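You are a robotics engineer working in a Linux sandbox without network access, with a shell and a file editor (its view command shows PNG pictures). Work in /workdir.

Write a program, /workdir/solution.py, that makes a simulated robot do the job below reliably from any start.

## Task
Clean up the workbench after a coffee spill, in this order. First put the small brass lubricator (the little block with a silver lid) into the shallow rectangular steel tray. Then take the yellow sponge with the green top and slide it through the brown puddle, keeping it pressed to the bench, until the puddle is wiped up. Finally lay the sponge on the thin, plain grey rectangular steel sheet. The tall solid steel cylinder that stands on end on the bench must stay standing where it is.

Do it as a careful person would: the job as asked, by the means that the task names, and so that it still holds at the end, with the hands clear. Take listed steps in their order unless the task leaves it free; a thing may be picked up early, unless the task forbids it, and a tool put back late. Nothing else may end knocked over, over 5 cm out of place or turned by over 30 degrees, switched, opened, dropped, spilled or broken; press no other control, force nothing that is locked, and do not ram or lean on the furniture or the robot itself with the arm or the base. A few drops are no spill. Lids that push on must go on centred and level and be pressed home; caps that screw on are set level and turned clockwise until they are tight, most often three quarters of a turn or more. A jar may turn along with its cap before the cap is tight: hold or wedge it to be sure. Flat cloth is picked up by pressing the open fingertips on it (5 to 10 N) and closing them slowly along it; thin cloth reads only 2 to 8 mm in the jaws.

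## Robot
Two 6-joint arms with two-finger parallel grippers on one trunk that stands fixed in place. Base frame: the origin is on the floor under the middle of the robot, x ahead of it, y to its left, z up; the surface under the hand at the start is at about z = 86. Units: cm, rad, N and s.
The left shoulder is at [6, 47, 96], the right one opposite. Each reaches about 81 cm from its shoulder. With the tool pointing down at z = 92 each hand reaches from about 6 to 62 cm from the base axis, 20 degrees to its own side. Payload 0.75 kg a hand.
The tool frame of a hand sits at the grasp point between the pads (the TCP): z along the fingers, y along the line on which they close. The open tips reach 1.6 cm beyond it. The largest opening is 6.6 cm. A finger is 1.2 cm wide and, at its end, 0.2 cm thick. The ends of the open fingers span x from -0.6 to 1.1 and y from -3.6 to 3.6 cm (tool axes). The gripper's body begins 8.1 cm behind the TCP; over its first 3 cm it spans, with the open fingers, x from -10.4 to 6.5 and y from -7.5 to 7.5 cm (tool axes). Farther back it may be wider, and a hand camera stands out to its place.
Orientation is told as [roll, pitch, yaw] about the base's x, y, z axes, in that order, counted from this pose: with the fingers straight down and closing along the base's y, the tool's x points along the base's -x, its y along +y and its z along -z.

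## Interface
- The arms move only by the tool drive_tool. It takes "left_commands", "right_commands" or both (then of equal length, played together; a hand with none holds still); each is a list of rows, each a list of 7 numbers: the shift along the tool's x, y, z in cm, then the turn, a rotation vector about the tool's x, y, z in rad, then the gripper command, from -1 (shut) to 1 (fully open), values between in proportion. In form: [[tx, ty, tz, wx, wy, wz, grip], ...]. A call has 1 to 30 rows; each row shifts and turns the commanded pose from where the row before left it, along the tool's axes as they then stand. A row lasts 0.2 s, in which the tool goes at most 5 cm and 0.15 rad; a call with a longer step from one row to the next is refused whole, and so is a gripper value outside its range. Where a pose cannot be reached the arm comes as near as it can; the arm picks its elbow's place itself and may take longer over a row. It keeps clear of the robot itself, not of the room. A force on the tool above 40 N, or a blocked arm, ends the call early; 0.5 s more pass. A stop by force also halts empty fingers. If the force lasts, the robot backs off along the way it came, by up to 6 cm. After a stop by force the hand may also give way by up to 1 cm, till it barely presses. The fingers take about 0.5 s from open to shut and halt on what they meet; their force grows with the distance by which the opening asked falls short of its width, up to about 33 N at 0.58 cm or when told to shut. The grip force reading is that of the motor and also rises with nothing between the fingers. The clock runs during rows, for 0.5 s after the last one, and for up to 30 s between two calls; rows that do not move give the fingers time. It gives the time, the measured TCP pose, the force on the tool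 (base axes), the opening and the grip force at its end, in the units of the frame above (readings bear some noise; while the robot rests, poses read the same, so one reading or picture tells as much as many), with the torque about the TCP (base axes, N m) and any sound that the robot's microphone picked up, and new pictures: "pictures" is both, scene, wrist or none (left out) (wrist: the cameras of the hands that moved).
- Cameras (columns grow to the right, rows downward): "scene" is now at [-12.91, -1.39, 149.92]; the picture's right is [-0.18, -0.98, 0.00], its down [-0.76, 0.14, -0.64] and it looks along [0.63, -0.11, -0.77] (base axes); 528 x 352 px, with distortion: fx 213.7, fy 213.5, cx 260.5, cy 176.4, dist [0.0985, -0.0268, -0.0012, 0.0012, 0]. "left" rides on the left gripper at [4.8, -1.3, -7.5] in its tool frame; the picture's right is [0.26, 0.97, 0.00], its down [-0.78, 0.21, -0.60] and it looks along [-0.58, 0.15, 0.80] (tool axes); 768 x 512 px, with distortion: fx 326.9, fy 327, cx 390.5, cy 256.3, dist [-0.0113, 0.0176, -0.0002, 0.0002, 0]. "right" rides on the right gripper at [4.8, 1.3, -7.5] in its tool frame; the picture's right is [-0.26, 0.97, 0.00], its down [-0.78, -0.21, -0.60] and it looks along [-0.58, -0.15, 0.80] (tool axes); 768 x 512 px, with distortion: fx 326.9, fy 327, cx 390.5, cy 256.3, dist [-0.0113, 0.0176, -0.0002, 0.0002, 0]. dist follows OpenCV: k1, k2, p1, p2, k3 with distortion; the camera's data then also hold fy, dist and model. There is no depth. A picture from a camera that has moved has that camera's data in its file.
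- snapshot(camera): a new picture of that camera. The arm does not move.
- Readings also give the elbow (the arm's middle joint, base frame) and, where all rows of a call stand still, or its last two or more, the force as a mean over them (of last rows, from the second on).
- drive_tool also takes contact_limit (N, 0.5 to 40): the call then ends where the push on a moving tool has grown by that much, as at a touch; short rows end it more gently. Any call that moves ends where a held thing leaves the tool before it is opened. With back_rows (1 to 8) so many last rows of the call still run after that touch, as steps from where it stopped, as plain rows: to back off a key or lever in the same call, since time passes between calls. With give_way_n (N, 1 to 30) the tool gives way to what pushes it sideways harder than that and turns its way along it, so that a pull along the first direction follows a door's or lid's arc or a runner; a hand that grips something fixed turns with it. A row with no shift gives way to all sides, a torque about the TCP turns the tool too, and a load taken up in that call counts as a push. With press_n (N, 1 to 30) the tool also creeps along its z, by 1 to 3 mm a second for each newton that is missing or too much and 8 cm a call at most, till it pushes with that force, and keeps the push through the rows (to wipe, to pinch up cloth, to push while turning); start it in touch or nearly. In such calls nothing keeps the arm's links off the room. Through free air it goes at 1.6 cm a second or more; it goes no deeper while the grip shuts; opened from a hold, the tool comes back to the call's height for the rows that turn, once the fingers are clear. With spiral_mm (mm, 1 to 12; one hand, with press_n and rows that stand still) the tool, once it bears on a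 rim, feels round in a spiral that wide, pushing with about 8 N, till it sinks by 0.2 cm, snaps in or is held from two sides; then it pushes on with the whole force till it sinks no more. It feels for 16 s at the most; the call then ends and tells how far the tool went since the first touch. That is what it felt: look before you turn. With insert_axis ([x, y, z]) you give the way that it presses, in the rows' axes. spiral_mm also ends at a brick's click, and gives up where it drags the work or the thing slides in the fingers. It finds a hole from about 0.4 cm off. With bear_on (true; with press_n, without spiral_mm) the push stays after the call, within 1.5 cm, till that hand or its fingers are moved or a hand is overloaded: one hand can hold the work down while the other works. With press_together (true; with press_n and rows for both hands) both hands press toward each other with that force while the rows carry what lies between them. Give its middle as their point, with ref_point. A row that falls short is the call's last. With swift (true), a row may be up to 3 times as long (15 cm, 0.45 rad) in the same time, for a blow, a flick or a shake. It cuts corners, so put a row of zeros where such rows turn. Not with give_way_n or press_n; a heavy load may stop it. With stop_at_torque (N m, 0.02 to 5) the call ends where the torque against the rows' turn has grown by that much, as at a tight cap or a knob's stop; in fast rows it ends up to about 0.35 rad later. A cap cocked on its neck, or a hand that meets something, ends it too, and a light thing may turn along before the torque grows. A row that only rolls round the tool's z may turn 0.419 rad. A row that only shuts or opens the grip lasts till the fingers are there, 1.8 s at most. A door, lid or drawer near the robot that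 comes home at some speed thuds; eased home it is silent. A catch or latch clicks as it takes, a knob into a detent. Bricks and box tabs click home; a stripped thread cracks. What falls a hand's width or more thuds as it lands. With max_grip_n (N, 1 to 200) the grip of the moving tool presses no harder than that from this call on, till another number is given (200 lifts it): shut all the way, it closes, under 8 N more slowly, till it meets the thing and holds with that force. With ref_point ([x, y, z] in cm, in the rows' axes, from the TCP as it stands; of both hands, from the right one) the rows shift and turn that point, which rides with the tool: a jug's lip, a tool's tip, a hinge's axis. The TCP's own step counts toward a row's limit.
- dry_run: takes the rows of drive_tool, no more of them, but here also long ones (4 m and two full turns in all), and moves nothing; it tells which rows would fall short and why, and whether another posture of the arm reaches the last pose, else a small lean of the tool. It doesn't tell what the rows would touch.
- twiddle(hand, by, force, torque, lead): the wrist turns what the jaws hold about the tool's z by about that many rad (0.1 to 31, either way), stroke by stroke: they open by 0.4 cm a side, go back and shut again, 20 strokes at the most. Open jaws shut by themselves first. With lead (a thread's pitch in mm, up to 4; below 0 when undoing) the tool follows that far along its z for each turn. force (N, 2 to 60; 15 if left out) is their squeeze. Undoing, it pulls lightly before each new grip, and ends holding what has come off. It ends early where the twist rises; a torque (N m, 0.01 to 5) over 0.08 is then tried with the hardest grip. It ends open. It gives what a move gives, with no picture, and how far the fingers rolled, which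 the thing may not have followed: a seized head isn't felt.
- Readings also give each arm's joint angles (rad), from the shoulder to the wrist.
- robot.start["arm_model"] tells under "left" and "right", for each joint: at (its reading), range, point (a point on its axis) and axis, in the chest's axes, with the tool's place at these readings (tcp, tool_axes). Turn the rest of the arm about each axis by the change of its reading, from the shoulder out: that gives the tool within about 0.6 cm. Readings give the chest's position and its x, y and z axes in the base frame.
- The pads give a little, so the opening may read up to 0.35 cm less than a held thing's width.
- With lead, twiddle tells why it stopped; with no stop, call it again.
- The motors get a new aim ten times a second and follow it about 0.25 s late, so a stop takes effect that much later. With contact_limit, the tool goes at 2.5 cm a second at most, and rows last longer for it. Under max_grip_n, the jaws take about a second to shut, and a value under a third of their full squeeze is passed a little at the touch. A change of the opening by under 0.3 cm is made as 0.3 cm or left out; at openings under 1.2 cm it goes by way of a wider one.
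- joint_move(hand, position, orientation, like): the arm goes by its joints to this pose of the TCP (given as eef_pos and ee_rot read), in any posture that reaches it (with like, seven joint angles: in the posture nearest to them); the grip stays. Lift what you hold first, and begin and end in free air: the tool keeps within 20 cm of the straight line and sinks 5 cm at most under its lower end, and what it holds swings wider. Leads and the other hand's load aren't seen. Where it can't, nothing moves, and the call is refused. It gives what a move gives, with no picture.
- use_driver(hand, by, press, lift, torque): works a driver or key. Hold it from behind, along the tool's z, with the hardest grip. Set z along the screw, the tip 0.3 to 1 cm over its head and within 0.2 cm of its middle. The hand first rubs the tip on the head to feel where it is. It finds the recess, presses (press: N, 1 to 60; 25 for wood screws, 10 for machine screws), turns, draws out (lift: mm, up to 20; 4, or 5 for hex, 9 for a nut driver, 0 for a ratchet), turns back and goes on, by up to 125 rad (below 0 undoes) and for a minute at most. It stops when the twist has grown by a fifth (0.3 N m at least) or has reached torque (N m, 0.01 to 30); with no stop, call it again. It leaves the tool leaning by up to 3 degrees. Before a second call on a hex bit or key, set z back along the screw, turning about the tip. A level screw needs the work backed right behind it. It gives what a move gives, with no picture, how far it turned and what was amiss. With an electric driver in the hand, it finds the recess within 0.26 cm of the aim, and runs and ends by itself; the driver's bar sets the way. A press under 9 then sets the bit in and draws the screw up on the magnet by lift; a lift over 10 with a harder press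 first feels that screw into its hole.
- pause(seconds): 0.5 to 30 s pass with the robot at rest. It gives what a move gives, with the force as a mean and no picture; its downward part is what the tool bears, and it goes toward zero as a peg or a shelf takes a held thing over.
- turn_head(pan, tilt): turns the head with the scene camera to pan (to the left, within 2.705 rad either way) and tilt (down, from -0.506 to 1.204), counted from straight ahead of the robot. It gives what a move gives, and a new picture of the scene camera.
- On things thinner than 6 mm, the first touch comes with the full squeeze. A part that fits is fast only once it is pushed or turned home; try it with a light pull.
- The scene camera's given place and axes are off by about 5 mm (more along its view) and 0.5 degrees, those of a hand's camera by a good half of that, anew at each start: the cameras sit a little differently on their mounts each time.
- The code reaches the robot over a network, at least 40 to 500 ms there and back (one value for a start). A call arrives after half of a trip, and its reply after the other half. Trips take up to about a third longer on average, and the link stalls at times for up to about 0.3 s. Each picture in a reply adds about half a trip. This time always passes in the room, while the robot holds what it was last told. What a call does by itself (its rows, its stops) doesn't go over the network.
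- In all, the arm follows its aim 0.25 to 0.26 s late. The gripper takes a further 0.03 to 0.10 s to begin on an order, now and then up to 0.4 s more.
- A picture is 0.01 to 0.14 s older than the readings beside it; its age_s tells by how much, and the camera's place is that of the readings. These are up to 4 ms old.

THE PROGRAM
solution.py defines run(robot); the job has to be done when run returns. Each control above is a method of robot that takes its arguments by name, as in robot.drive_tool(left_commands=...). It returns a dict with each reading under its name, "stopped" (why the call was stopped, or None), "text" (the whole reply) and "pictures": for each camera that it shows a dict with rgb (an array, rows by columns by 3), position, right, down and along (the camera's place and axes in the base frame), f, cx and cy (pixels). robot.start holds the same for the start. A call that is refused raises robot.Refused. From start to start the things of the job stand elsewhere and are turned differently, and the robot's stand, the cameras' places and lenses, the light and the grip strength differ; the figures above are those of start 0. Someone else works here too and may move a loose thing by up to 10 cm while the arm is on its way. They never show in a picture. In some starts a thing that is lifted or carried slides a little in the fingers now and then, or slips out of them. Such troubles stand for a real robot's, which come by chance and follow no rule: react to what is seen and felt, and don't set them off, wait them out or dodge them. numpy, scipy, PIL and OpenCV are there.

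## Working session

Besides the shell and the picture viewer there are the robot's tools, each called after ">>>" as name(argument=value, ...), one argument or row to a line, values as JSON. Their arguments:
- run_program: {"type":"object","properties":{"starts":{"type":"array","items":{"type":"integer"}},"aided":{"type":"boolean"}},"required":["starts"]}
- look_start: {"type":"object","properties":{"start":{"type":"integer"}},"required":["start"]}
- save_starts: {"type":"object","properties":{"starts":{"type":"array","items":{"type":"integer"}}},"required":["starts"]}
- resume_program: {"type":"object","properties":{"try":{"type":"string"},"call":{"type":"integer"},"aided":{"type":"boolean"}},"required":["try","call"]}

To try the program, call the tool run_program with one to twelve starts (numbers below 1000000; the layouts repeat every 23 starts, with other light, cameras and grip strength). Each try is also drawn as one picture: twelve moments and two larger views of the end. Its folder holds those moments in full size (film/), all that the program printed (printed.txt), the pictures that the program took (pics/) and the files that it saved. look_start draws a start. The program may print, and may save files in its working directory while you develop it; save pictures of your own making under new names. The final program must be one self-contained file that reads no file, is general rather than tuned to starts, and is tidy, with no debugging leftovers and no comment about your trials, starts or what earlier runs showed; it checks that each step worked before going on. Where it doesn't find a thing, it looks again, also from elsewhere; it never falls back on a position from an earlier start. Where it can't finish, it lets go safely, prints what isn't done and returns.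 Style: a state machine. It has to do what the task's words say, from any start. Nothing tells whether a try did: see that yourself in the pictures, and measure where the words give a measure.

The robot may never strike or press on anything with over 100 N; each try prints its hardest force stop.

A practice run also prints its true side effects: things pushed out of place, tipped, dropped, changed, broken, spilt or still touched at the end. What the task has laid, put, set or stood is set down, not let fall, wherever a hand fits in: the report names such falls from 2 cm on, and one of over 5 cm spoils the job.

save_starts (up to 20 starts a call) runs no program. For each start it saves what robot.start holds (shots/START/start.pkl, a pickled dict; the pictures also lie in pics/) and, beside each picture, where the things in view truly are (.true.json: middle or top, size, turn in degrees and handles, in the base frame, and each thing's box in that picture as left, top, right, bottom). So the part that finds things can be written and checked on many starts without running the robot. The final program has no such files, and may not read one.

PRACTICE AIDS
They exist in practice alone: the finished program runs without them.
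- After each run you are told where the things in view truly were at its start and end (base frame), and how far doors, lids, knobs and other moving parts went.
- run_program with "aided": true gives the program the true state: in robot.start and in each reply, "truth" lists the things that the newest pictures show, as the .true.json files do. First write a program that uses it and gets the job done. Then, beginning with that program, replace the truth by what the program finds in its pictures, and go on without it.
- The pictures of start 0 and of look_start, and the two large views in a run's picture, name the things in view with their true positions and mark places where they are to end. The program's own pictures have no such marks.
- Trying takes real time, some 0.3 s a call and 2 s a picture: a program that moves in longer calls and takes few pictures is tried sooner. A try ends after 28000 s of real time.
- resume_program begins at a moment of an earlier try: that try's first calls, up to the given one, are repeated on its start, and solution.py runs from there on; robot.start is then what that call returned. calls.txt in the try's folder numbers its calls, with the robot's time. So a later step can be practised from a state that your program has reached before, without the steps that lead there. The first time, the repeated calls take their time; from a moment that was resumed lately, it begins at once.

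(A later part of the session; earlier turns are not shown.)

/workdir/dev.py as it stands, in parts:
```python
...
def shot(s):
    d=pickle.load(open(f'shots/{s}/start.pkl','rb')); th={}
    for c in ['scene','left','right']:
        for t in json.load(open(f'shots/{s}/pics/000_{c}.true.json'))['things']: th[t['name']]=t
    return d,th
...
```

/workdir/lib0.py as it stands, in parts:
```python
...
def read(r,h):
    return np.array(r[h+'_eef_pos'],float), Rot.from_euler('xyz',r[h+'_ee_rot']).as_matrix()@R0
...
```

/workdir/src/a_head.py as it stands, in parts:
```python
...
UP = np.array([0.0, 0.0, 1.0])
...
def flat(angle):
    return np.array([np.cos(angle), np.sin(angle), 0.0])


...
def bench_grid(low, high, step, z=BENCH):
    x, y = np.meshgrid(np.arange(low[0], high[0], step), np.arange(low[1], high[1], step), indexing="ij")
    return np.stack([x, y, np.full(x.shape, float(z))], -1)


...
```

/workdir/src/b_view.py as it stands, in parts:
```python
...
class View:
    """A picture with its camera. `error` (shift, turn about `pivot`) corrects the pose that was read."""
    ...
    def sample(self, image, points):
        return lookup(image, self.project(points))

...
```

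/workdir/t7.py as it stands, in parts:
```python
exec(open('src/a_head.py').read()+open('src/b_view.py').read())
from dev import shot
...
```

>>> run_program(
  starts=[13,14,15,16,17,18,19,20,21,22],
  aided=true,
)

```text
start 13: the program ran to its end; ended at 15 s after 8 calls; force stops 0; side effects: sponge was laid on the spill, not wiped over it; picture: runs/007_start13/film.png
truly, at the start (base frame, cm): brass lubricator middle [41.6, -4.1, 87.5], turned -158.0 degrees; steel parts tray middle [58.8, -23.7, 87.1], turned 17.0 degrees; sponge middle [30.1, 14.9, 87.6]; steel tender panel middle [55.0, 14.0, 86.1], turned -90.0 degrees; steel billet middle [34.3, -30.1, 93.0], turned -117.0 degrees; 15 mm spanner middle [52.0, -4.5, 86.4], turned -88.0 degrees; new change gear middle [65.0, -10.0, 86.6], turned -90.0 degrees; sanding block middle [55.5, 29.5, 87.5], turned -2.0 degrees; top tool chest drawer middle [41.6, -29.0, 66.5], slid to 0.0 (shut 0.0, open 37.5); mesh rig crank middle [61.0, -44.1, 90.0], turned to 0.0 degrees (shut 0.0, open 360.0); oily eccentric middle [68.0, 12.0, 86.8], turned -40.0 degrees
truly, at the end (base frame, cm): brass lubricator middle [41.6, -4.1, 87.5], turned -158.0 degrees; steel parts tray middle [58.8, -23.7, 87.1], turned 17.0 degrees; sponge middle [30.1, 14.9, 87.6]; steel tender panel middle [55.0, 14.0, 86.1], turned -90.0 degrees; steel billet middle [34.3, -30.1, 93.0], turned -117.0 degrees; 15 mm spanner middle [52.0, -4.5, 86.4], turned -88.0 degrees; new change gear middle [65.0, -10.0, 86.6], turned -90.0 degrees; hammer middle [51.5, 66.0, 87.6], turned -88.0 degrees; top tool chest drawer middle [41.6, -29.0, 66.5], slid to 0.0 (shut 0.0, open 37.5); oily eccentric middle [68.0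, 12.0, 86.8], turned -40.0 degrees; sanding block middle [55.5, 29.5, 87.5], turned -2.0 degrees; bronze bush middle [63.0, 47.0, 88.2], slid to 0.0 (shut 0.0, open 1.3); gear with a started bush middle [63.0, 47.0, 87.0], turned -90.0 degrees; bronze bush middle [63.0, 38.0, 88.2], slid to 0.0 (shut 0.0, open 1.3); gear with a started bush middle [63.0, 38.0, 87.0], turned -90.0 degrees; spoke's cross strip middle [63.0, 59.0, 86.4], turned to 0.0 degrees (shut 0.0, open 360.0)
truly, parts that move: top tool chest drawer slides from 0 (shut) to 375 (open) mm: 0 at the start, 0 to 0 on the way, 0 at the end; mesh rig crank turns from 0 (shut) to 360 (open) degrees: 0 at the start, 0 to 0 on the way, 0 at the end; bronze bush slides from 0 (shut) to 13 (open) mm: 0 at the start, 0 to 0 on the way, 0 at the end; spoke's cross strip turns from 0 (shut) to 360 (open) degrees: 0 at the start, 0 to 0 on the way, 0 at the end

start 14: the program ran to its end; ended at 14 s after 8 calls; force stops 0; side effects: sponge was laid on the spill, not wiped over it; picture: runs/007_start14/film.png
truly, at the start (base frame, cm): brass lubricator middle [35.9, -0.4, 87.5], turned -178.0 degrees; steel parts tray middle [66.7, -18.0, 87.1], turned -5.0 degrees; sponge middle [34.3, 36.8, 87.6]; steel tender panel middle [57.2, 20.3, 86.1], turned -1.0 degrees; steel billet middle [47.3, -33.6, 93.0], turned -162.0 degrees; 15 mm spanner middle [57.0, 0.5, 86.4], turned -88.0 degrees; sanding block middle [60.5, 34.5, 87.5], turned -2.0 degrees
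truly, at the end (base frame, cm): brass lubricator middle [35.9, -0.4, 87.5], turned -178.0 degrees; steel parts tray middle [66.7, -18.0, 87.1], turned -5.0 degrees; sponge middle [34.3, 36.8, 87.6]; steel tender panel middle [57.2, 20.3, 86.1], turned -1.0 degrees; steel billet middle [47.3, -33.6, 93.0], turned -162.0 degrees; 15 mm spanner middle [57.0, 0.5, 86.4], turned -88.0 degrees; top tool chest drawer middle [46.6, -24.0, 66.5], slid to 0.0 (shut 0.0, open 37.5); hammer middle [56.5, 71.0, 87.6], turned -88.0 degrees; new change gear middle [70.0, -5.0, 86.6], turned -90.0 degrees; sanding block middle [60.5, 34.5, 87.5], turned -2.0 degrees; bronze bush middle [68.0, 43.0, 88.2], slid to 0.0 (shut 0.0, open 1.3); bronze bush middle [68.0, 52.0, 88.2], slid to 0.0 (shut 0.0, open 1.3); gear with a started bush middle [68.0, 43.0, 87.0], turned -90.0 degrees; gear with a started bush middle [68.0, 52.0, 87.0], turned -90.0 degrees
truly, parts that move: bronze bush slides from 0 (shut) to 13 (open) mm: 0 at the start, 0 to 0 on the way, 0 at the end; mesh rig crank turns from 0 (shut) to 360 (open) degrees: 0 at the start, 0 to 0 on the way, 0 at the end; top tool chest drawer slides from 0 (shut) to 375 (open) mm: 0 at the start, 0 to 0 on the way, 0 at the end

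start 15: the program ran to its end; ended at 17 s after 8 calls; force stops 0; side effects: sponge was laid on the spill, not wiped over it; picture: runs/007_start15/film.png
truly, at the start (base frame, cm): brass lubricator middle [32.4, -24.1, 87.5], turned -165.0 degrees; steel parts tray middle [64.6, -29.1, 87.1], turned 176.0 degrees; sponge middle [36.0, 22.2, 87.6]; steel tender panel middle [55.0, 9.0, 86.1], turned -90.0 degrees; steel billet middle [46.3, -40.0, 93.0], turned -2.0 degrees; 15 mm spanner middle [52.0, -9.5, 86.4], turned -88.0 degrees; sanding block middle [55.5, 24.5, 87.5], turned -2.0 degrees; new change gear middle [65.0, -15.0, 86.6], turned -90.0 degrees; oily eccentric middle [68.0, 7.0, 86.8], turned -40.0 degrees
truly, at the end (base frame, cm): brass lubricator middle [32.4, -24.1, 87.5], turned -165.0 degrees; steel parts tray middle [64.6, -29.1, 87.1], turned 176.0 degrees; sponge middle [36.0, 22.2, 87.6]; steel tender panel middle [55.0, 9.0, 86.1], turned -90.0 degrees; steel billet middle [46.3, -40.0, 93.0], turned -2.0 degrees; 15 mm spanner middle [52.0, -9.5, 86.4], turned -88.0 degrees; top tool chest drawer middle [41.6, -34.0, 66.5], slid to 0.0 (shut 0.0, open 37.5); hammer middle [51.5, 61.0, 87.6], turned -88.0 degrees; new change gear middle [65.0, -15.0, 86.6], turned -90.0 degrees; mesh rig crank middle [61.0, -49.1, 90.0], turned to 0.0 degrees (shut 0.0, open 360.0); bronze bush middle [63.0, 42.0, 88.2], slid to 0.0 (shut 0.0, open 1.3); gear with a started bush middle [63.0, 42.0, 87.0], turned -90.0 degrees; spoke's cross strip middle [63.0, 54.0, 86.4], turned to 0.0 degrees (shut 0.0, open 360.0); spoke with an unset rivet middle [63.0, 54.0, 86.5], turned -85.0 degrees; sanding block middle [55.5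, 24.5, 87.5], turned -2.0 degrees; drilled steel strake middle [55.2, 70.8, 86.4], turned -88.0 degrees
truly, parts that move: bronze bush slides from 0 (shut) to 13 (open) mm: 0 at the start, 0 to 0 on the way, 0 at the end; spoke's cross strip turns from 0 (shut) to 360 (open) degrees: 0 at the start, 0 to 0 on the way, 0 at the end; mesh rig crank turns from 0 (shut) to 360 (open) degrees: 0 at the start, 0 to 0 on the way, 0 at the end; top tool chest drawer slides from 0 (shut) to 375 (open) mm: 0 at the start, 0 to 0 on the way, 0 at the end

start 16: the program ran to its end; ended at 17 s after 8 calls; force stops 0; side effects: sponge was laid on the spill, not wiped over it; picture: runs/007_start16/film.png
truly, at the start (base frame, cm): brass lubricator middle [43.7, -14.6, 87.5], turned -91.0 degrees; steel parts tray middle [65.8, -29.5, 87.1], turned 69.0 degrees; sponge middle [33.6, 18.9, 87.6]; steel tender panel middle [60.0, 14.0, 86.1], turned -90.0 degrees; steel billet middle [50.1, -51.2, 93.0], turned 155.0 degrees; 15 mm spanner middle [57.0, -4.5, 86.4], turned -88.0 degrees; sanding block middle [60.5, 29.5, 87.5], turned -2.0 degrees
truly, at the end (base frame, cm): brass lubricator middle [46.7, -9.9, 87.5], turned -90.0 degrees; steel parts tray middle [65.8, -29.5, 87.1], turned 69.0 degrees; sponge middle [33.6, 18.9, 87.6]; steel tender panel middle [60.0, 14.0, 86.1], turned -90.0 degrees; steel billet middle [50.1, -51.2, 93.0], turned 155.0 degrees; 15 mm spanner middle [57.0, -4.5, 86.4], turned -88.0 degrees; new change gear middle [70.0, -10.0, 86.6], turned -90.0 degrees; top tool chest drawer middle [46.6, -29.0, 66.5], slid to 0.0 (shut 0.0, open 37.5); hammer middle [56.5, 66.0, 87.6], turned -88.0 degrees; thin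 slide block middle [76.0, -35.0, 86.5], turned -86.0 degrees; oily eccentric middle [73.0, 12.0, 86.8], turned -40.0 degrees; sanding block middle [60.5, 29.5, 87.5], turned -2.0 degrees; second tool chest drawer middle [46.6, -29.0, 54.9], slid to 0.0 (shut 0.0, open 37.5); bronze bush middle [68.0, 47.0, 88.2], slid to 0.0 (shut 0.0, open 1.3); gear with a started bush middle [68.0, 47.0, 87.0], turned -90.0 degrees; bronze bush middle [68.0, 38.0, 88.2], slid to 0.0 (shut 0.0, open 1.3)
truly, parts that move: bronze bush slides from 0 (shut) to 13 (open) mm: 0 at the start, 0 to 0 on the way, 0 at the end; mesh rig crank turns from 0 (shut) to 360 (open) degrees: 0 at the start, 0 to 0 on the way, 0 at the end; top tool chest drawer slides from 0 (shut) to 375 (open) mm: 0 at the start, 0 to 0 on the way, 0 at the end; second tool chest drawer slides from 0 (shut) to 375 (open) mm: 0 at the start, 0 to 0 on the way, 0 at the end

start 17: the program ran to its end; ended at 15 s after 8 calls; force stops 0; side effects: sponge was laid on the spill, not wiped over it; picture: runs/007_start17/film.png
truly, at the start (base frame, cm): brass lubricator middle [43.8, -3.6, 87.5], turned 56.0 degrees; steel parts tray middle [55.1, -24.6, 87.1], turned -77.0 degrees; sponge middle [35.2, 17.9, 87.6]; steel tender panel middle [60.1, 17.1, 86.1], turned 178.0 degrees; steel billet middle [41.0, -44.5, 93.0], turned -93.0 degrees; 15 mm spanner middle [57.0, -4.5, 86.4], turned -88.0 degrees; sanding block middle [60.5, 29.5, 87.5], turned -2.0 degrees
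truly, at the end (base frame, cm): brass lubricator middle [43.8, -3.6, 87.5], turned 56.0 degrees; steel parts tray middle [55.1, -24.6, 87.1], turned -77.0 degrees; sponge middle [35.2, 17.9, 87.6]; steel tender panel middle [60.1, 17.1, 86.1], turned 178.0 degrees; steel billet middle [41.0, -44.5, 93.0], turned -93.0 degrees; 15 mm spanner middle [57.0, -4.5, 86.4], turned -88.0 degrees; new change gear middle [70.0, -10.0, 86.6], turned -90.0 degrees; top tool chest drawer middle [46.6, -29.0, 66.5], slid to 0.0 (shut 0.0, open 37.5); hammer middle [56.5, 66.0, 87.6], turned -88.0 degrees; oily eccentric middle [73.0, 12.0, 86.8], turned -40.0 degrees; sanding block middle [60.5, 29.5, 87.5], turned -2.0 degrees; bronze bush middle [68.0, 47.0, 88.2], slid to 0.0 (shut 0.0, open 1.3); gear with a started bush middle [68.0, 47.0, 87.0], turned -90.0 degrees; bronze bush middle [68.0, 38.0, 88.2], slid to 0.0 (shut 0.0, open 1.3); mesh rig crank middle [66.0, -44.1, 90.0], turned to 0.0 degrees (shut 0.0, open 360.0); gear with a started bush middle [68.0, 38.0, 87.0], turned -90.0 degrees
truly, parts that move: bronze bush slides from 0 (shut) to 13 (open) mm: 0 at the start, 0 to 0 on the way, 0 at the end; mesh rig crank turns from 0 (shut) to 360 (open) degrees: 0 at the start, 0 to 0 on the way, 0 at the end; top tool chest drawer slides from 0 (shut) to 375 (open) mm: 0 at the start, 0 to 0 on the way, 0 at the end

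start 18: the program ran to its end; ended at 14 s after 8 calls; force stops 0; side effects: sponge was laid on the spill, not wiped over it; picture: runs/007_start18/film.png
truly, at the start (base frame, cm): brass lubricator middle [37.8, -5.3, 87.5], turned -54.0 degrees; steel parts tray middle [46.1, -25.5, 87.1], turned 97.0 degrees; sponge middle [36.8, 29.8, 87.6]; steel tender panel middle [53.5, 14.2, 86.1], turned -4.0 degrees; steel billet middle [58.6, -34.7, 93.0], turned -18.0 degrees; 15 mm spanner middle [52.0, -4.5, 86.4], turned -88.0 degrees; sanding block middle [55.5, 29.5, 87.5], turned -2.0 degrees; new change gear middle [65.0, -10.0, 86.6], turned -90.0 degrees; mesh rig crank middle [61.0, -44.1, 90.0], turned to 0.0 degrees (shut 0.0, open 360.0)
truly, at the end (base frame, cm): brass lubricator middle [37.8, -5.3, 87.5], turned -54.0 degrees; steel parts tray middle [46.1, -25.5, 87.1], turned 97.0 degrees; sponge middle [36.8, 29.8, 87.6]; steel tender panel middle [53.5, 14.2, 86.1], turned -4.0 degrees; steel billet middle [58.6, -34.7, 93.0], turned -18.0 degrees; 15 mm spanner middle [52.0, -4.5, 86.4], turned -88.0 degrees; new change gear middle [65.0, -10.0, 86.6], turned -90.0 degrees; hammer middle [51.5, 66.0, 87.6], turned -88.0 degrees; top tool chest drawer middle [41.6, -29.0, 66.5], slid to 0.0 (shut 0.0, open 37.5); oily eccentric middle [68.0, 12.0, 86.8], turned -40.0 degrees; sanding block middle [55.5, 29.5, 87.5], turned -2.0 degrees; bronze bush middle [63.0, 47.0, 88.2], slid to 0.0 (shut 0.0, open 1.3); gear with a started bush middle [63.0, 47.0, 87.0], turned -90.0 degrees; bronze bush middle [63.0, 38.0, 88.2], slid to 0.0 (shut 0.0, open 1.3); gear with a started bush middle [63.0, 38.0, 87.0], turned -90.0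 degrees; spoke's cross strip middle [63.0, 59.0, 86.4], turned to 0.0 degrees (shut 0.0, open 360.0)
truly, parts that move: mesh rig crank turns from 0 (shut) to 360 (open) degrees: 0 at the start, 0 to 0 on the way, 0 at the end; bronze bush slides from 0 (shut) to 13 (open) mm: 0 at the start, 0 to 0 on the way, 0 at the end; spoke's cross strip turns from 0 (shut) to 360 (open) degrees: 0 at the start, 0 to 0 on the way, 0 at the end; top tool chest drawer slides from 0 (shut) to 375 (open) mm: 0 at the start, 0 to 0 on the way, 0 at the end

start 19: the program ran to its end; ended at 16 s after 8 calls; force stops 0; side effects: sponge was laid on the spill, not wiped over it; picture: runs/007_start19/film.png
truly, at the start (base frame, cm): brass lubricator middle [42.7, -22.2, 87.5], turned -145.0 degrees; steel parts tray middle [59.0, -32.3, 87.1], turned 118.0 degrees; sponge middle [27.7, 22.6, 87.6]; steel tender panel middle [53.6, 11.2, 86.1], turned 18.0 degrees; steel billet middle [32.9, -44.5, 93.0], turned -133.0 degrees; 15 mm spanner middle [52.0, -9.5, 86.4], turned -88.0 degrees; sanding block middle [55.5, 24.5, 87.5], turned -2.0 degrees; oily eccentric middle [68.0, 7.0, 86.8], turned -40.0 degrees; new change gear middle [65.0, -15.0, 86.6], turned -90.0 degrees
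truly, at the end (base frame, cm): brass lubricator middle [44.4, -16.3, 87.5], turned -148.0 degrees; steel parts tray middle [59.0, -32.3, 87.1], turned 118.0 degrees; sponge middle [27.7, 22.6, 87.6]; steel tender panel middle [53.6, 11.2, 86.1], turned 18.0 degrees; steel billet middle [32.9, -44.5, 93.0], turned -133.0 degrees; 15 mm spanner middle [52.0, -9.5, 86.4], turned -88.0 degrees; new change gear middle [65.0, -15.0, 86.6], turned -90.0 degrees; hammer middle [51.5, 61.0, 87.6], turned -88.0 degrees; top tool chest drawer middle [41.6, -34.0, 66.5], slid to 0.0 (shut 0.0, open 37.5); mesh rig crank middle [61.0, -49.1, 90.0], turned to 0.0 degrees (shut 0.0, open 360.0); bronze bush middle [63.0, 42.0, 88.2], slid to 0.0 (shut 0.0, open 1.3); gear with a started bush middle [63.0, 42.0, 87.0], turned -90.0 degrees; sanding block middle [55.5, 24.5, 87.5], turned -2.0 degrees; spoke's cross strip middle [63.0, 54.0, 86.4], turned to 0.0 degrees (shut 0.0, open 360.0); spoke with an unset rivet middle [63.0, 54.0, 86.5], turned -85.0 degrees; bronze bush middle [63.0, 33.0, 88.2], slid to 0.0 (shut 0.0, open 1.3)
truly, parts that move: spoke's cross strip turns from 0 (shut) to 360 (open) degrees: 0 at the start, 0 to 0 on the way, 0 at the end; bronze bush slides from 0 (shut) to 13 (open) mm: 0 at the start, 0 to 0 on the way, 0 at the end; mesh rig crank turns from 0 (shut) to 360 (open) degrees: 0 at the start, 0 to 0 on the way, 0 at the end; top tool chest drawer slides from 0 (shut) to 375 (open) mm: 0 at the start, 0 to 0 on the way, 0 at the end

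start 20: the program ran to its end; ended at 12 s after 8 calls; force stops 0; side effects: sponge was laid on the spill, not wiped over it; picture: runs/007_start20/film.png
truly, at the start (base frame, cm): brass lubricator middle [34.8, -16.1, 87.5], turned 120.0 degrees; steel parts tray middle [45.1, -27.0, 87.1], turned -5.0 degrees; sponge middle [38.0, 19.9, 87.6]; steel tender panel middle [55.0, 14.0, 86.1], turned -90.0 degrees; steel billet middle [35.2, -42.2, 93.0], turned -118.0 degrees; 15 mm spanner middle [52.0, -4.5, 86.4], turned -88.0 degrees; sanding block middle [55.5, 29.5, 87.5], turned -2.0 degrees
truly, at the end (base frame, cm): brass lubricator middle [34.8, -16.1, 87.5], turned 120.0 degrees; steel parts tray middle [45.1, -27.0, 87.1], turned -5.0 degrees; sponge middle [38.0, 19.9, 87.6]; steel tender panel middle [55.0, 14.0, 86.1], turned -90.0 degrees; steel billet middle [35.2, -42.2, 93.0], turned -118.0 degrees; 15 mm spanner middle [52.0, -4.5, 86.4], turned -88.0 degrees; top tool chest drawer middle [41.6, -29.0, 66.5], slid to 0.0 (shut 0.0, open 37.5); hammer middle [51.5, 66.0, 87.6], turned -88.0 degrees; new change gear middle [65.0, -10.0, 86.6], turned -90.0 degrees; mesh rig crank middle [61.0, -44.1, 90.0], turned to 0.0 degrees (shut 0.0, open 360.0); sanding block middle [55.5, 29.5, 87.5], turned -2.0 degrees; bronze bush middle [63.0, 47.0, 88.2], slid to 0.0 (shut 0.0, open 1.3); gear with a started bush middle [63.0, 47.0, 87.0], turned -90.0 degrees; bronze bush middle [63.0, 38.0, 88.2], slid to 0.0 (shut 0.0, open 1.3); gear with a started bush middle [63.0, 38.0, 87.0], turned -90.0 degrees; thin slide block middle [71.0, -35.0, 86.5], turned -86.0 degrees
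truly, parts that move: bronze bush slides from 0 (shut) to 13 (open) mm: 0 at the start, 0 to 0 on the way, 0 at the end; spoke's cross strip turns from 0 (shut) to 360 (open) degrees: 0 at the start, 0 to 0 on the way, 0 at the end; mesh rig crank turns from 0 (shut) to 360 (open) degrees: 0 at the start, 0 to 0 on the way, 0 at the end; top tool chest drawer slides from 0 (shut) to 375 (open) mm: 0 at the start, 0 to 0 on the way, 0 at the end

start 21: the program ran to its end; ended at 13 s after 8 calls; force stops 0; side effects: sponge was laid on the spill, not wiped over it; picture: runs/007_start21/film.png
truly, at the start (base frame, cm): brass lubricator middle [45.5, -12.8, 87.5], turned 149.0 degrees; steel parts tray middle [58.5, -25.5, 87.1], turned 166.0 degrees; sponge middle [40.9, 19.9, 87.6]; steel tender panel middle [55.0, 14.0, 86.1], turned -90.0 degrees; steel billet middle [50.6, -51.2, 93.0], turned 35.0 degrees; ink pad middle [41.0, -85.0, 86.8], turned -90.0 degrees; bench scale tare button middle [54.4, -91.5, 87.9], slid to -0.0 (shut 0.0, open 0.2); 15 mm spanner middle [52.0, -4.5, 86.4], turned -88.0 degrees; vice jaw middle [23.9, -107.0, 93.0], slid to 0.0 (shut 0.0, open 8.0); bench scale middle [63.0, -86.0, 86.9], turned -90.0 degrees; sanding block middle [55.5, 29.5, 87.5], turned -2.0 degrees; pot of small nuts middle [69.0, -72.0, 89.8], turned -90.0 degrees; job card middle [58.0, -103.0, 86.1], turned -87.0 degrees
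truly, at the end (base frame, cm): brass lubricator middle [45.5, -12.8, 87.5], turned 149.0 degrees; steel parts tray middle [58.5, -25.5, 87.1], turned 166.0 degrees; sponge middle [40.9, 19.9, 87.6]; steel tender panel middle [55.0, 14.0, 86.1], turned -90.0 degrees; steel billet middle [50.6, -51.2, 93.0], turned 35.0 degrees; 15 mm spanner middle [52.0, -4.5, 86.4], turned -88.0 degrees; new change gear middle [65.0, -10.0, 86.6], turned -90.0 degrees; top tool chest drawer middle [41.6, -29.0, 66.5], slid to 0.0 (shut 0.0, open 37.5); hammer middle [51.5, 66.0, 87.6], turned -88.0 degrees; mesh rig crank middle [61.0, -44.1, 90.0], turned to 0.0 degrees (shut 0.0, open 360.0); thin slide block middle [71.0, -35.0, 86.5], turned -86.0 degrees; oily eccentric middle [68.0, 12.0, 86.8], turned -40.0 degrees; sanding block middle [55.5, 29.5, 87.5], turned -2.0 degrees; bronze bush middle [63.0, 47.0, 88.2], slid to 0.0 (shut 0.0, open 1.3); pump ram middle [81.5, -27.0, 97.3], slid to 0.0 (shut 0.0, open 3.2); gear with a started bush middle [63.0, 47.0, 87.0], turned -90.0 degrees
truly, parts that move: bench scale tare button slides from 0 (shut) to 2 (open) mm: -0 at the start, -0 to -0 on the way, -0 at the end; vice jaw slides from 0 (shut) to 80 (open) mm: 0 at the start, 0 to 0 on the way, 0 at the end; spoke's cross strip turns from 0 (shut) to 360 (open) degrees: 0 at the start, 0 to 0 on the way, 0 at the end; mesh rig crank turns from 0 (shut) to 360 (open) degrees: 0 at the start, 0 to 0 on the way, 0 at the end; bronze bush slides from 0 (shut) to 13 (open) mm: 0 at the start, 0 to 0 on the way, 0 at the end; top tool chest drawer slides from 0 (shut) to 375 (open) mm: 0 at the start, 0 to 0 on the way, 0 at the end; pump ram slides from 0 (shut) to 32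 (open) mm: 0 at the start, 0 to 0 on the way, 0 at the end

start 22: the program ran to its end; ended at 13 s after 8 calls; force stops 0; side effects: sponge was laid on the spill, not wiped over it; picture: runs/007_start22/film.png
truly, at the start (base frame, cm): brass lubricator middle [37.2, -12.5, 87.5], turned -171.0 degrees; steel parts tray middle [49.7, -20.8, 87.1], turned 117.0 degrees; sponge middle [27.6, 22.3, 87.6]; steel tender panel middle [55.3, 17.4, 86.1], turned -179.0 degrees; steel billet middle [36.6, -32.4, 93.0], turned 36.0 degrees; 15 mm spanner middle [52.0, 0.5, 86.4], turned -88.0 degrees; sanding block middle [55.5, 34.5, 87.5], turned -2.0 degrees; new change gear middle [65.0, -5.0, 86.6], turned -90.0 degrees; top tool chest drawer middle [41.6, -24.0, 66.5], slid to 0.0 (shut 0.0, open 37.5)
truly, at the end (base frame, cm): brass lubricator middle [37.2, -12.5, 87.5], turned -171.0 degrees; steel parts tray middle [49.7, -20.8, 87.1], turned 117.0 degrees; sponge middle [27.6, 22.3, 87.6]; steel tender panel middle [55.3, 17.4, 86.1], turned -179.0 degrees; steel billet middle [36.6, -32.4, 93.0], turned 36.0 degrees; 15 mm spanner middle [52.0, 0.5, 86.4], turned -88.0 degrees; top tool chest drawer middle [41.6, -24.0, 66.5], slid to 0.0 (shut 0.0, open 37.5); new change gear middle [65.0, -5.0, 86.6], turned -90.0 degrees; hammer middle [51.5, 71.0, 87.6], turned -88.0 degrees; mesh rig crank middle [61.0, -39.1, 90.0], turned to 0.0 degrees (shut 0.0, open 360.0); sanding block middle [55.5, 34.5, 87.5], turned -2.0 degrees; thin slide block middle [71.0, -30.0, 86.5], turned -86.0 degrees; bronze bush middle [63.0, 43.0, 88.2], slid to 0.0 (shut 0.0, open 1.3); bronze bush middle [63.0, 52.0, 88.2], slid to 0.0 (shut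 0.0, open 1.3); gear with a started bush middle [63.0, 43.0, 87.0], turned -90.0 degrees; gear with a started bush middle [63.0, 52.0, 87.0], turned -90.0 degrees
truly, parts that move: top tool chest drawer slides from 0 (shut) to 375 (open) mm: 0 at the start, 0 to 0 on the way, 0 at the end; bronze bush slides from 0 (shut) to 13 (open) mm: 0 at the start, 0 to 0 on the way, 0 at the end; spoke's cross strip turns from 0 (shut) to 360 (open) degrees: 0 at the start, 0 to 0 on the way, 0 at the end; mesh rig crank turns from 0 (shut) to 360 (open) degrees: 0 at the start, 0 to 0 on the way, 0 at the end
```

```bash
cd /workdir; cat > data.py <<'E'
import pickle,glob,re,numpy as np,cv2
from dev import shot
np.set_printoptions(precision=2,suppress=True,linewidth=200)
def logs():
    out={0:pickle.load(open('runs/004_start0/log.pkl','rb'))}
    for f in sorted(glob.glob('runs/00[67]_start*/log.pkl')):
        out[int(re.search(r'start(\d+)',f).group(1))]=pickle.load(open(f,'rb'))
    return dict(sorted(out.items()))
def scene_of(L): return [r for r in L if r['tag']=='scene'][0]['pictures']['scene']
def topview(v,lo,hi,step,z=86,img=None):
    from numpy import stack,meshgrid,arange
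    X,Y=meshgrid(arange(hi[0],lo[0],-step),arange(hi[1],lo[1],-step),indexing='ij')
    return v.sample(v.rgb if img is None else img,stack([X,Y,np.full(X.shape,float(z))],-1))
def tile(ims,cols,f='v/m1.png'):
    ims=[np.clip(i,0,255).astype(np.uint8) for i in ims]
    ims=[i if i.ndim==3 else np.dstack([i]*3) for i in ims]
    while len(ims)%cols: ims.append(ims[0]*0)
    cv2.imwrite(f,np.vstack([np.hstack(ims[i:i+cols]) for i in range(0,len(ims),cols)])[...,::-1])
E
cat > t9.py <<'E'
exec(open('src/a_head.py').read()+open('src/b_view.py').read())
from data import *
ims=[]
for s,L in logs().items():
    v=View(scene_of(L)); o=topview(v,(18,-72),(80,48),.3).astype(np.uint8).copy(); cv2.putText(o,str(s),(3,200),0,.6,(255,0,0),2); ims.append(o)
tile(ims,4)
E
python3 t9.py
```

```text
(no output)
```

View /workdir/v/m1.png

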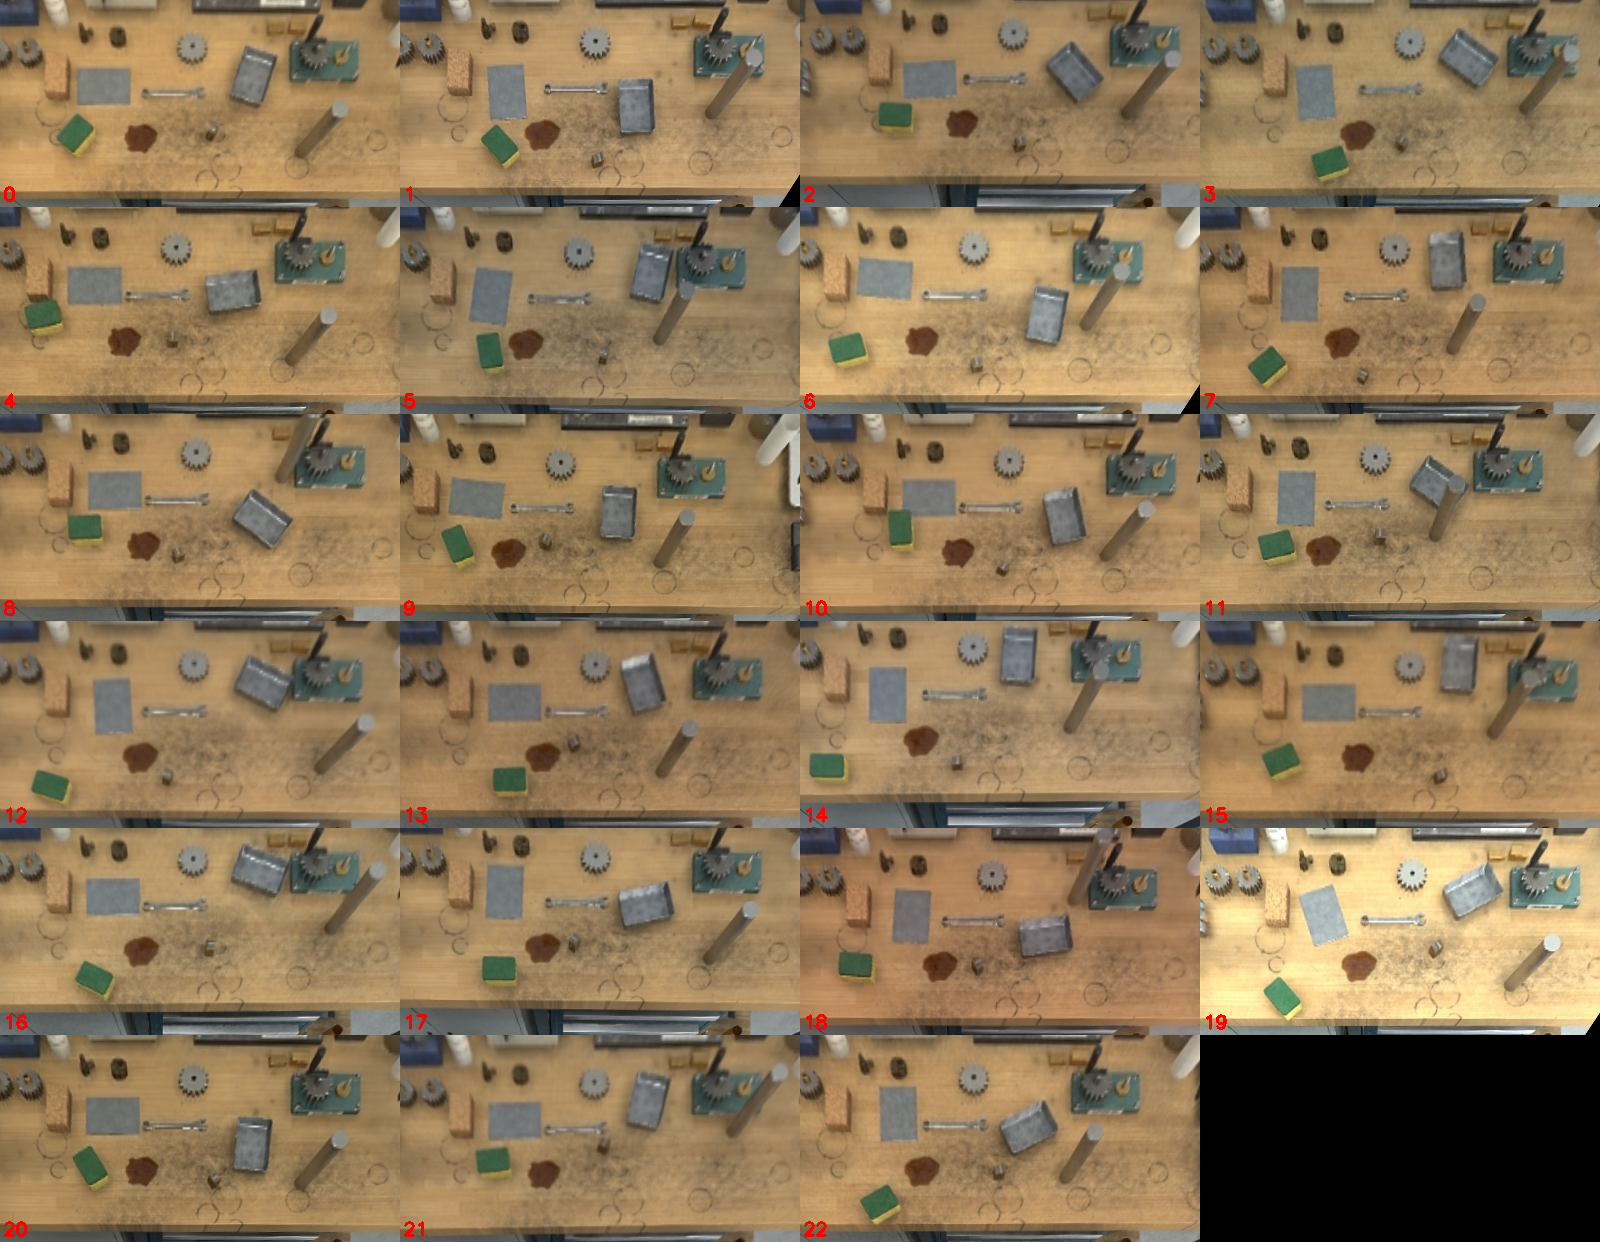

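```bash
cd /workdir; cat > t10.py <<'E'
exec(open('src/a_head.py').read()+open('src/b_view.py').read())
from data import *
rows={}
for s,L in logs().items():
    v=View(scene_of(L)); _,T=shot(s); lg=np.log(v.rgb+4)
    ref=np.median(v.sample(lg,bench_grid((28,-45),(55,40),1)).reshape(-1,3),0)
    def st(n,P):
        c=np.median(v.sample(lg,P).reshape(-1,3),0)-ref; rows.setdefault(n,[]).append([c[0]-c[1],c[2]-c[1],c[1]])
    def box(c,r,z): return bench_grid(np.array(c[:2])-r,np.array(c[:2])+r,.2,z)
    rows.setdefault('ref',[]).append([ref[0]-ref[1],ref[2]-ref[1],ref[1]])
    st('sponge',box(T['sponge']['centre'],2,89.2)); st('sheet',box(T['steel tender panel']['centre'],3,86.3)); st('tray',box(T['steel parts tray']['centre'],2,88.2))
    b=np.array(T['steel billet']['centre']); st('btop',box(b,1,100)); st('bside',b+np.arange(-5,3,.5)[:,None]*UP)
    c=np.array(T['brass lubricator']['centre']); a=np.radians(T['brass lubricator']['yaw']); st('lid',box(c+.9*flat(a-np.pi/2),.5,89)); st('lid2',box(c-.9*flat(a-np.pi/2),.5,89)); st('brass',box(c,.5,86.6))
    sp=np.array(T['15 mm spanner']['centre']); st('puddle',box(sp+[-13.5,10,0],1.5,86)); st('stain',box(sp+[-14,-17,0],2,86))
    sb=np.array(T['sanding block']['centre']); st('cork',box(sb,2,89)); st('rig',box(sp+[9,-49,0],1,87))
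for n,r in rows.items():
    r=np.array(r); print(n.ljust(7),'min',r.min(0),'med',np.median(r,0),'max',r.max(0))
ims=[]
for s,L in list(logs().items())[1:]:
    if s in(1,3,5,7,9,13,16,18,19,21):
        hs=[r for r in L if 'right' in r.get('pictures',{})][-3:]
        for r in hs:
            im=r['pictures']['right']['rgb'][20:290,260:530]; ims.append(cv2.resize(im,(260,260),interpolation=cv2.INTER_AREA))
tile(ims,6)
E
python3 t10.py
```

```text
ref     min [ 0.15 -0.38  4.8 ] med [ 0.19 -0.32  4.91] max [ 0.27 -0.27  5.35]
sponge  min [-0.69 -0.04 -0.32] med [-0.63 -0.01 -0.3 ] max [-0.58  0.01 -0.27]
sheet   min [-0.23  0.31 -0.12] med [-0.22  0.32 -0.09] max [-0.22  0.34 -0.07]
tray    min [-0.23  0.32 -0.14] med [-0.22  0.33 -0.09] max [-0.21  0.35  0.01]
btop    min [-0.2   0.18 -0.28] med [-0.19  0.29  0.09] max [-0.1   0.3   0.17]
bside   min [-0.05 -0.03 -0.52] med [-0.01  0.01 -0.41] max [ 0.04  0.12 -0.36]
lid     min [-0.15 -0.05 -0.39] med [-0.11  0.17 -0.21] max [ 0.03  0.23 -0.05]
lid2    min [-0.09 -0.31 -0.79] med [-0.01  0.02 -0.28] max [ 0.09  0.15 -0.13]
brass   min [-0.08 -0.32 -0.92] med [ 0.09 -0.16 -0.69] max [ 0.15  0.17 -0.18]
puddle  min [ 0.24 -0.3  -0.97] med [ 0.26 -0.06 -0.84] max [ 0.35 -0.01 -0.79]
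stain   min [-0.02 -0.02 -0.19] med [-0.01  0.01 -0.04] max [-0.    0.02  0.02]
cork    min [-0.   -0.06  0.01] med [ 0.05 -0.04  0.04] max [ 0.07 -0.02  0.07]
rig     min [-0.4  -0.08 -0.53] med [-0.11  0.04 -0.23] max [-0.02  0.27  0.03]
```

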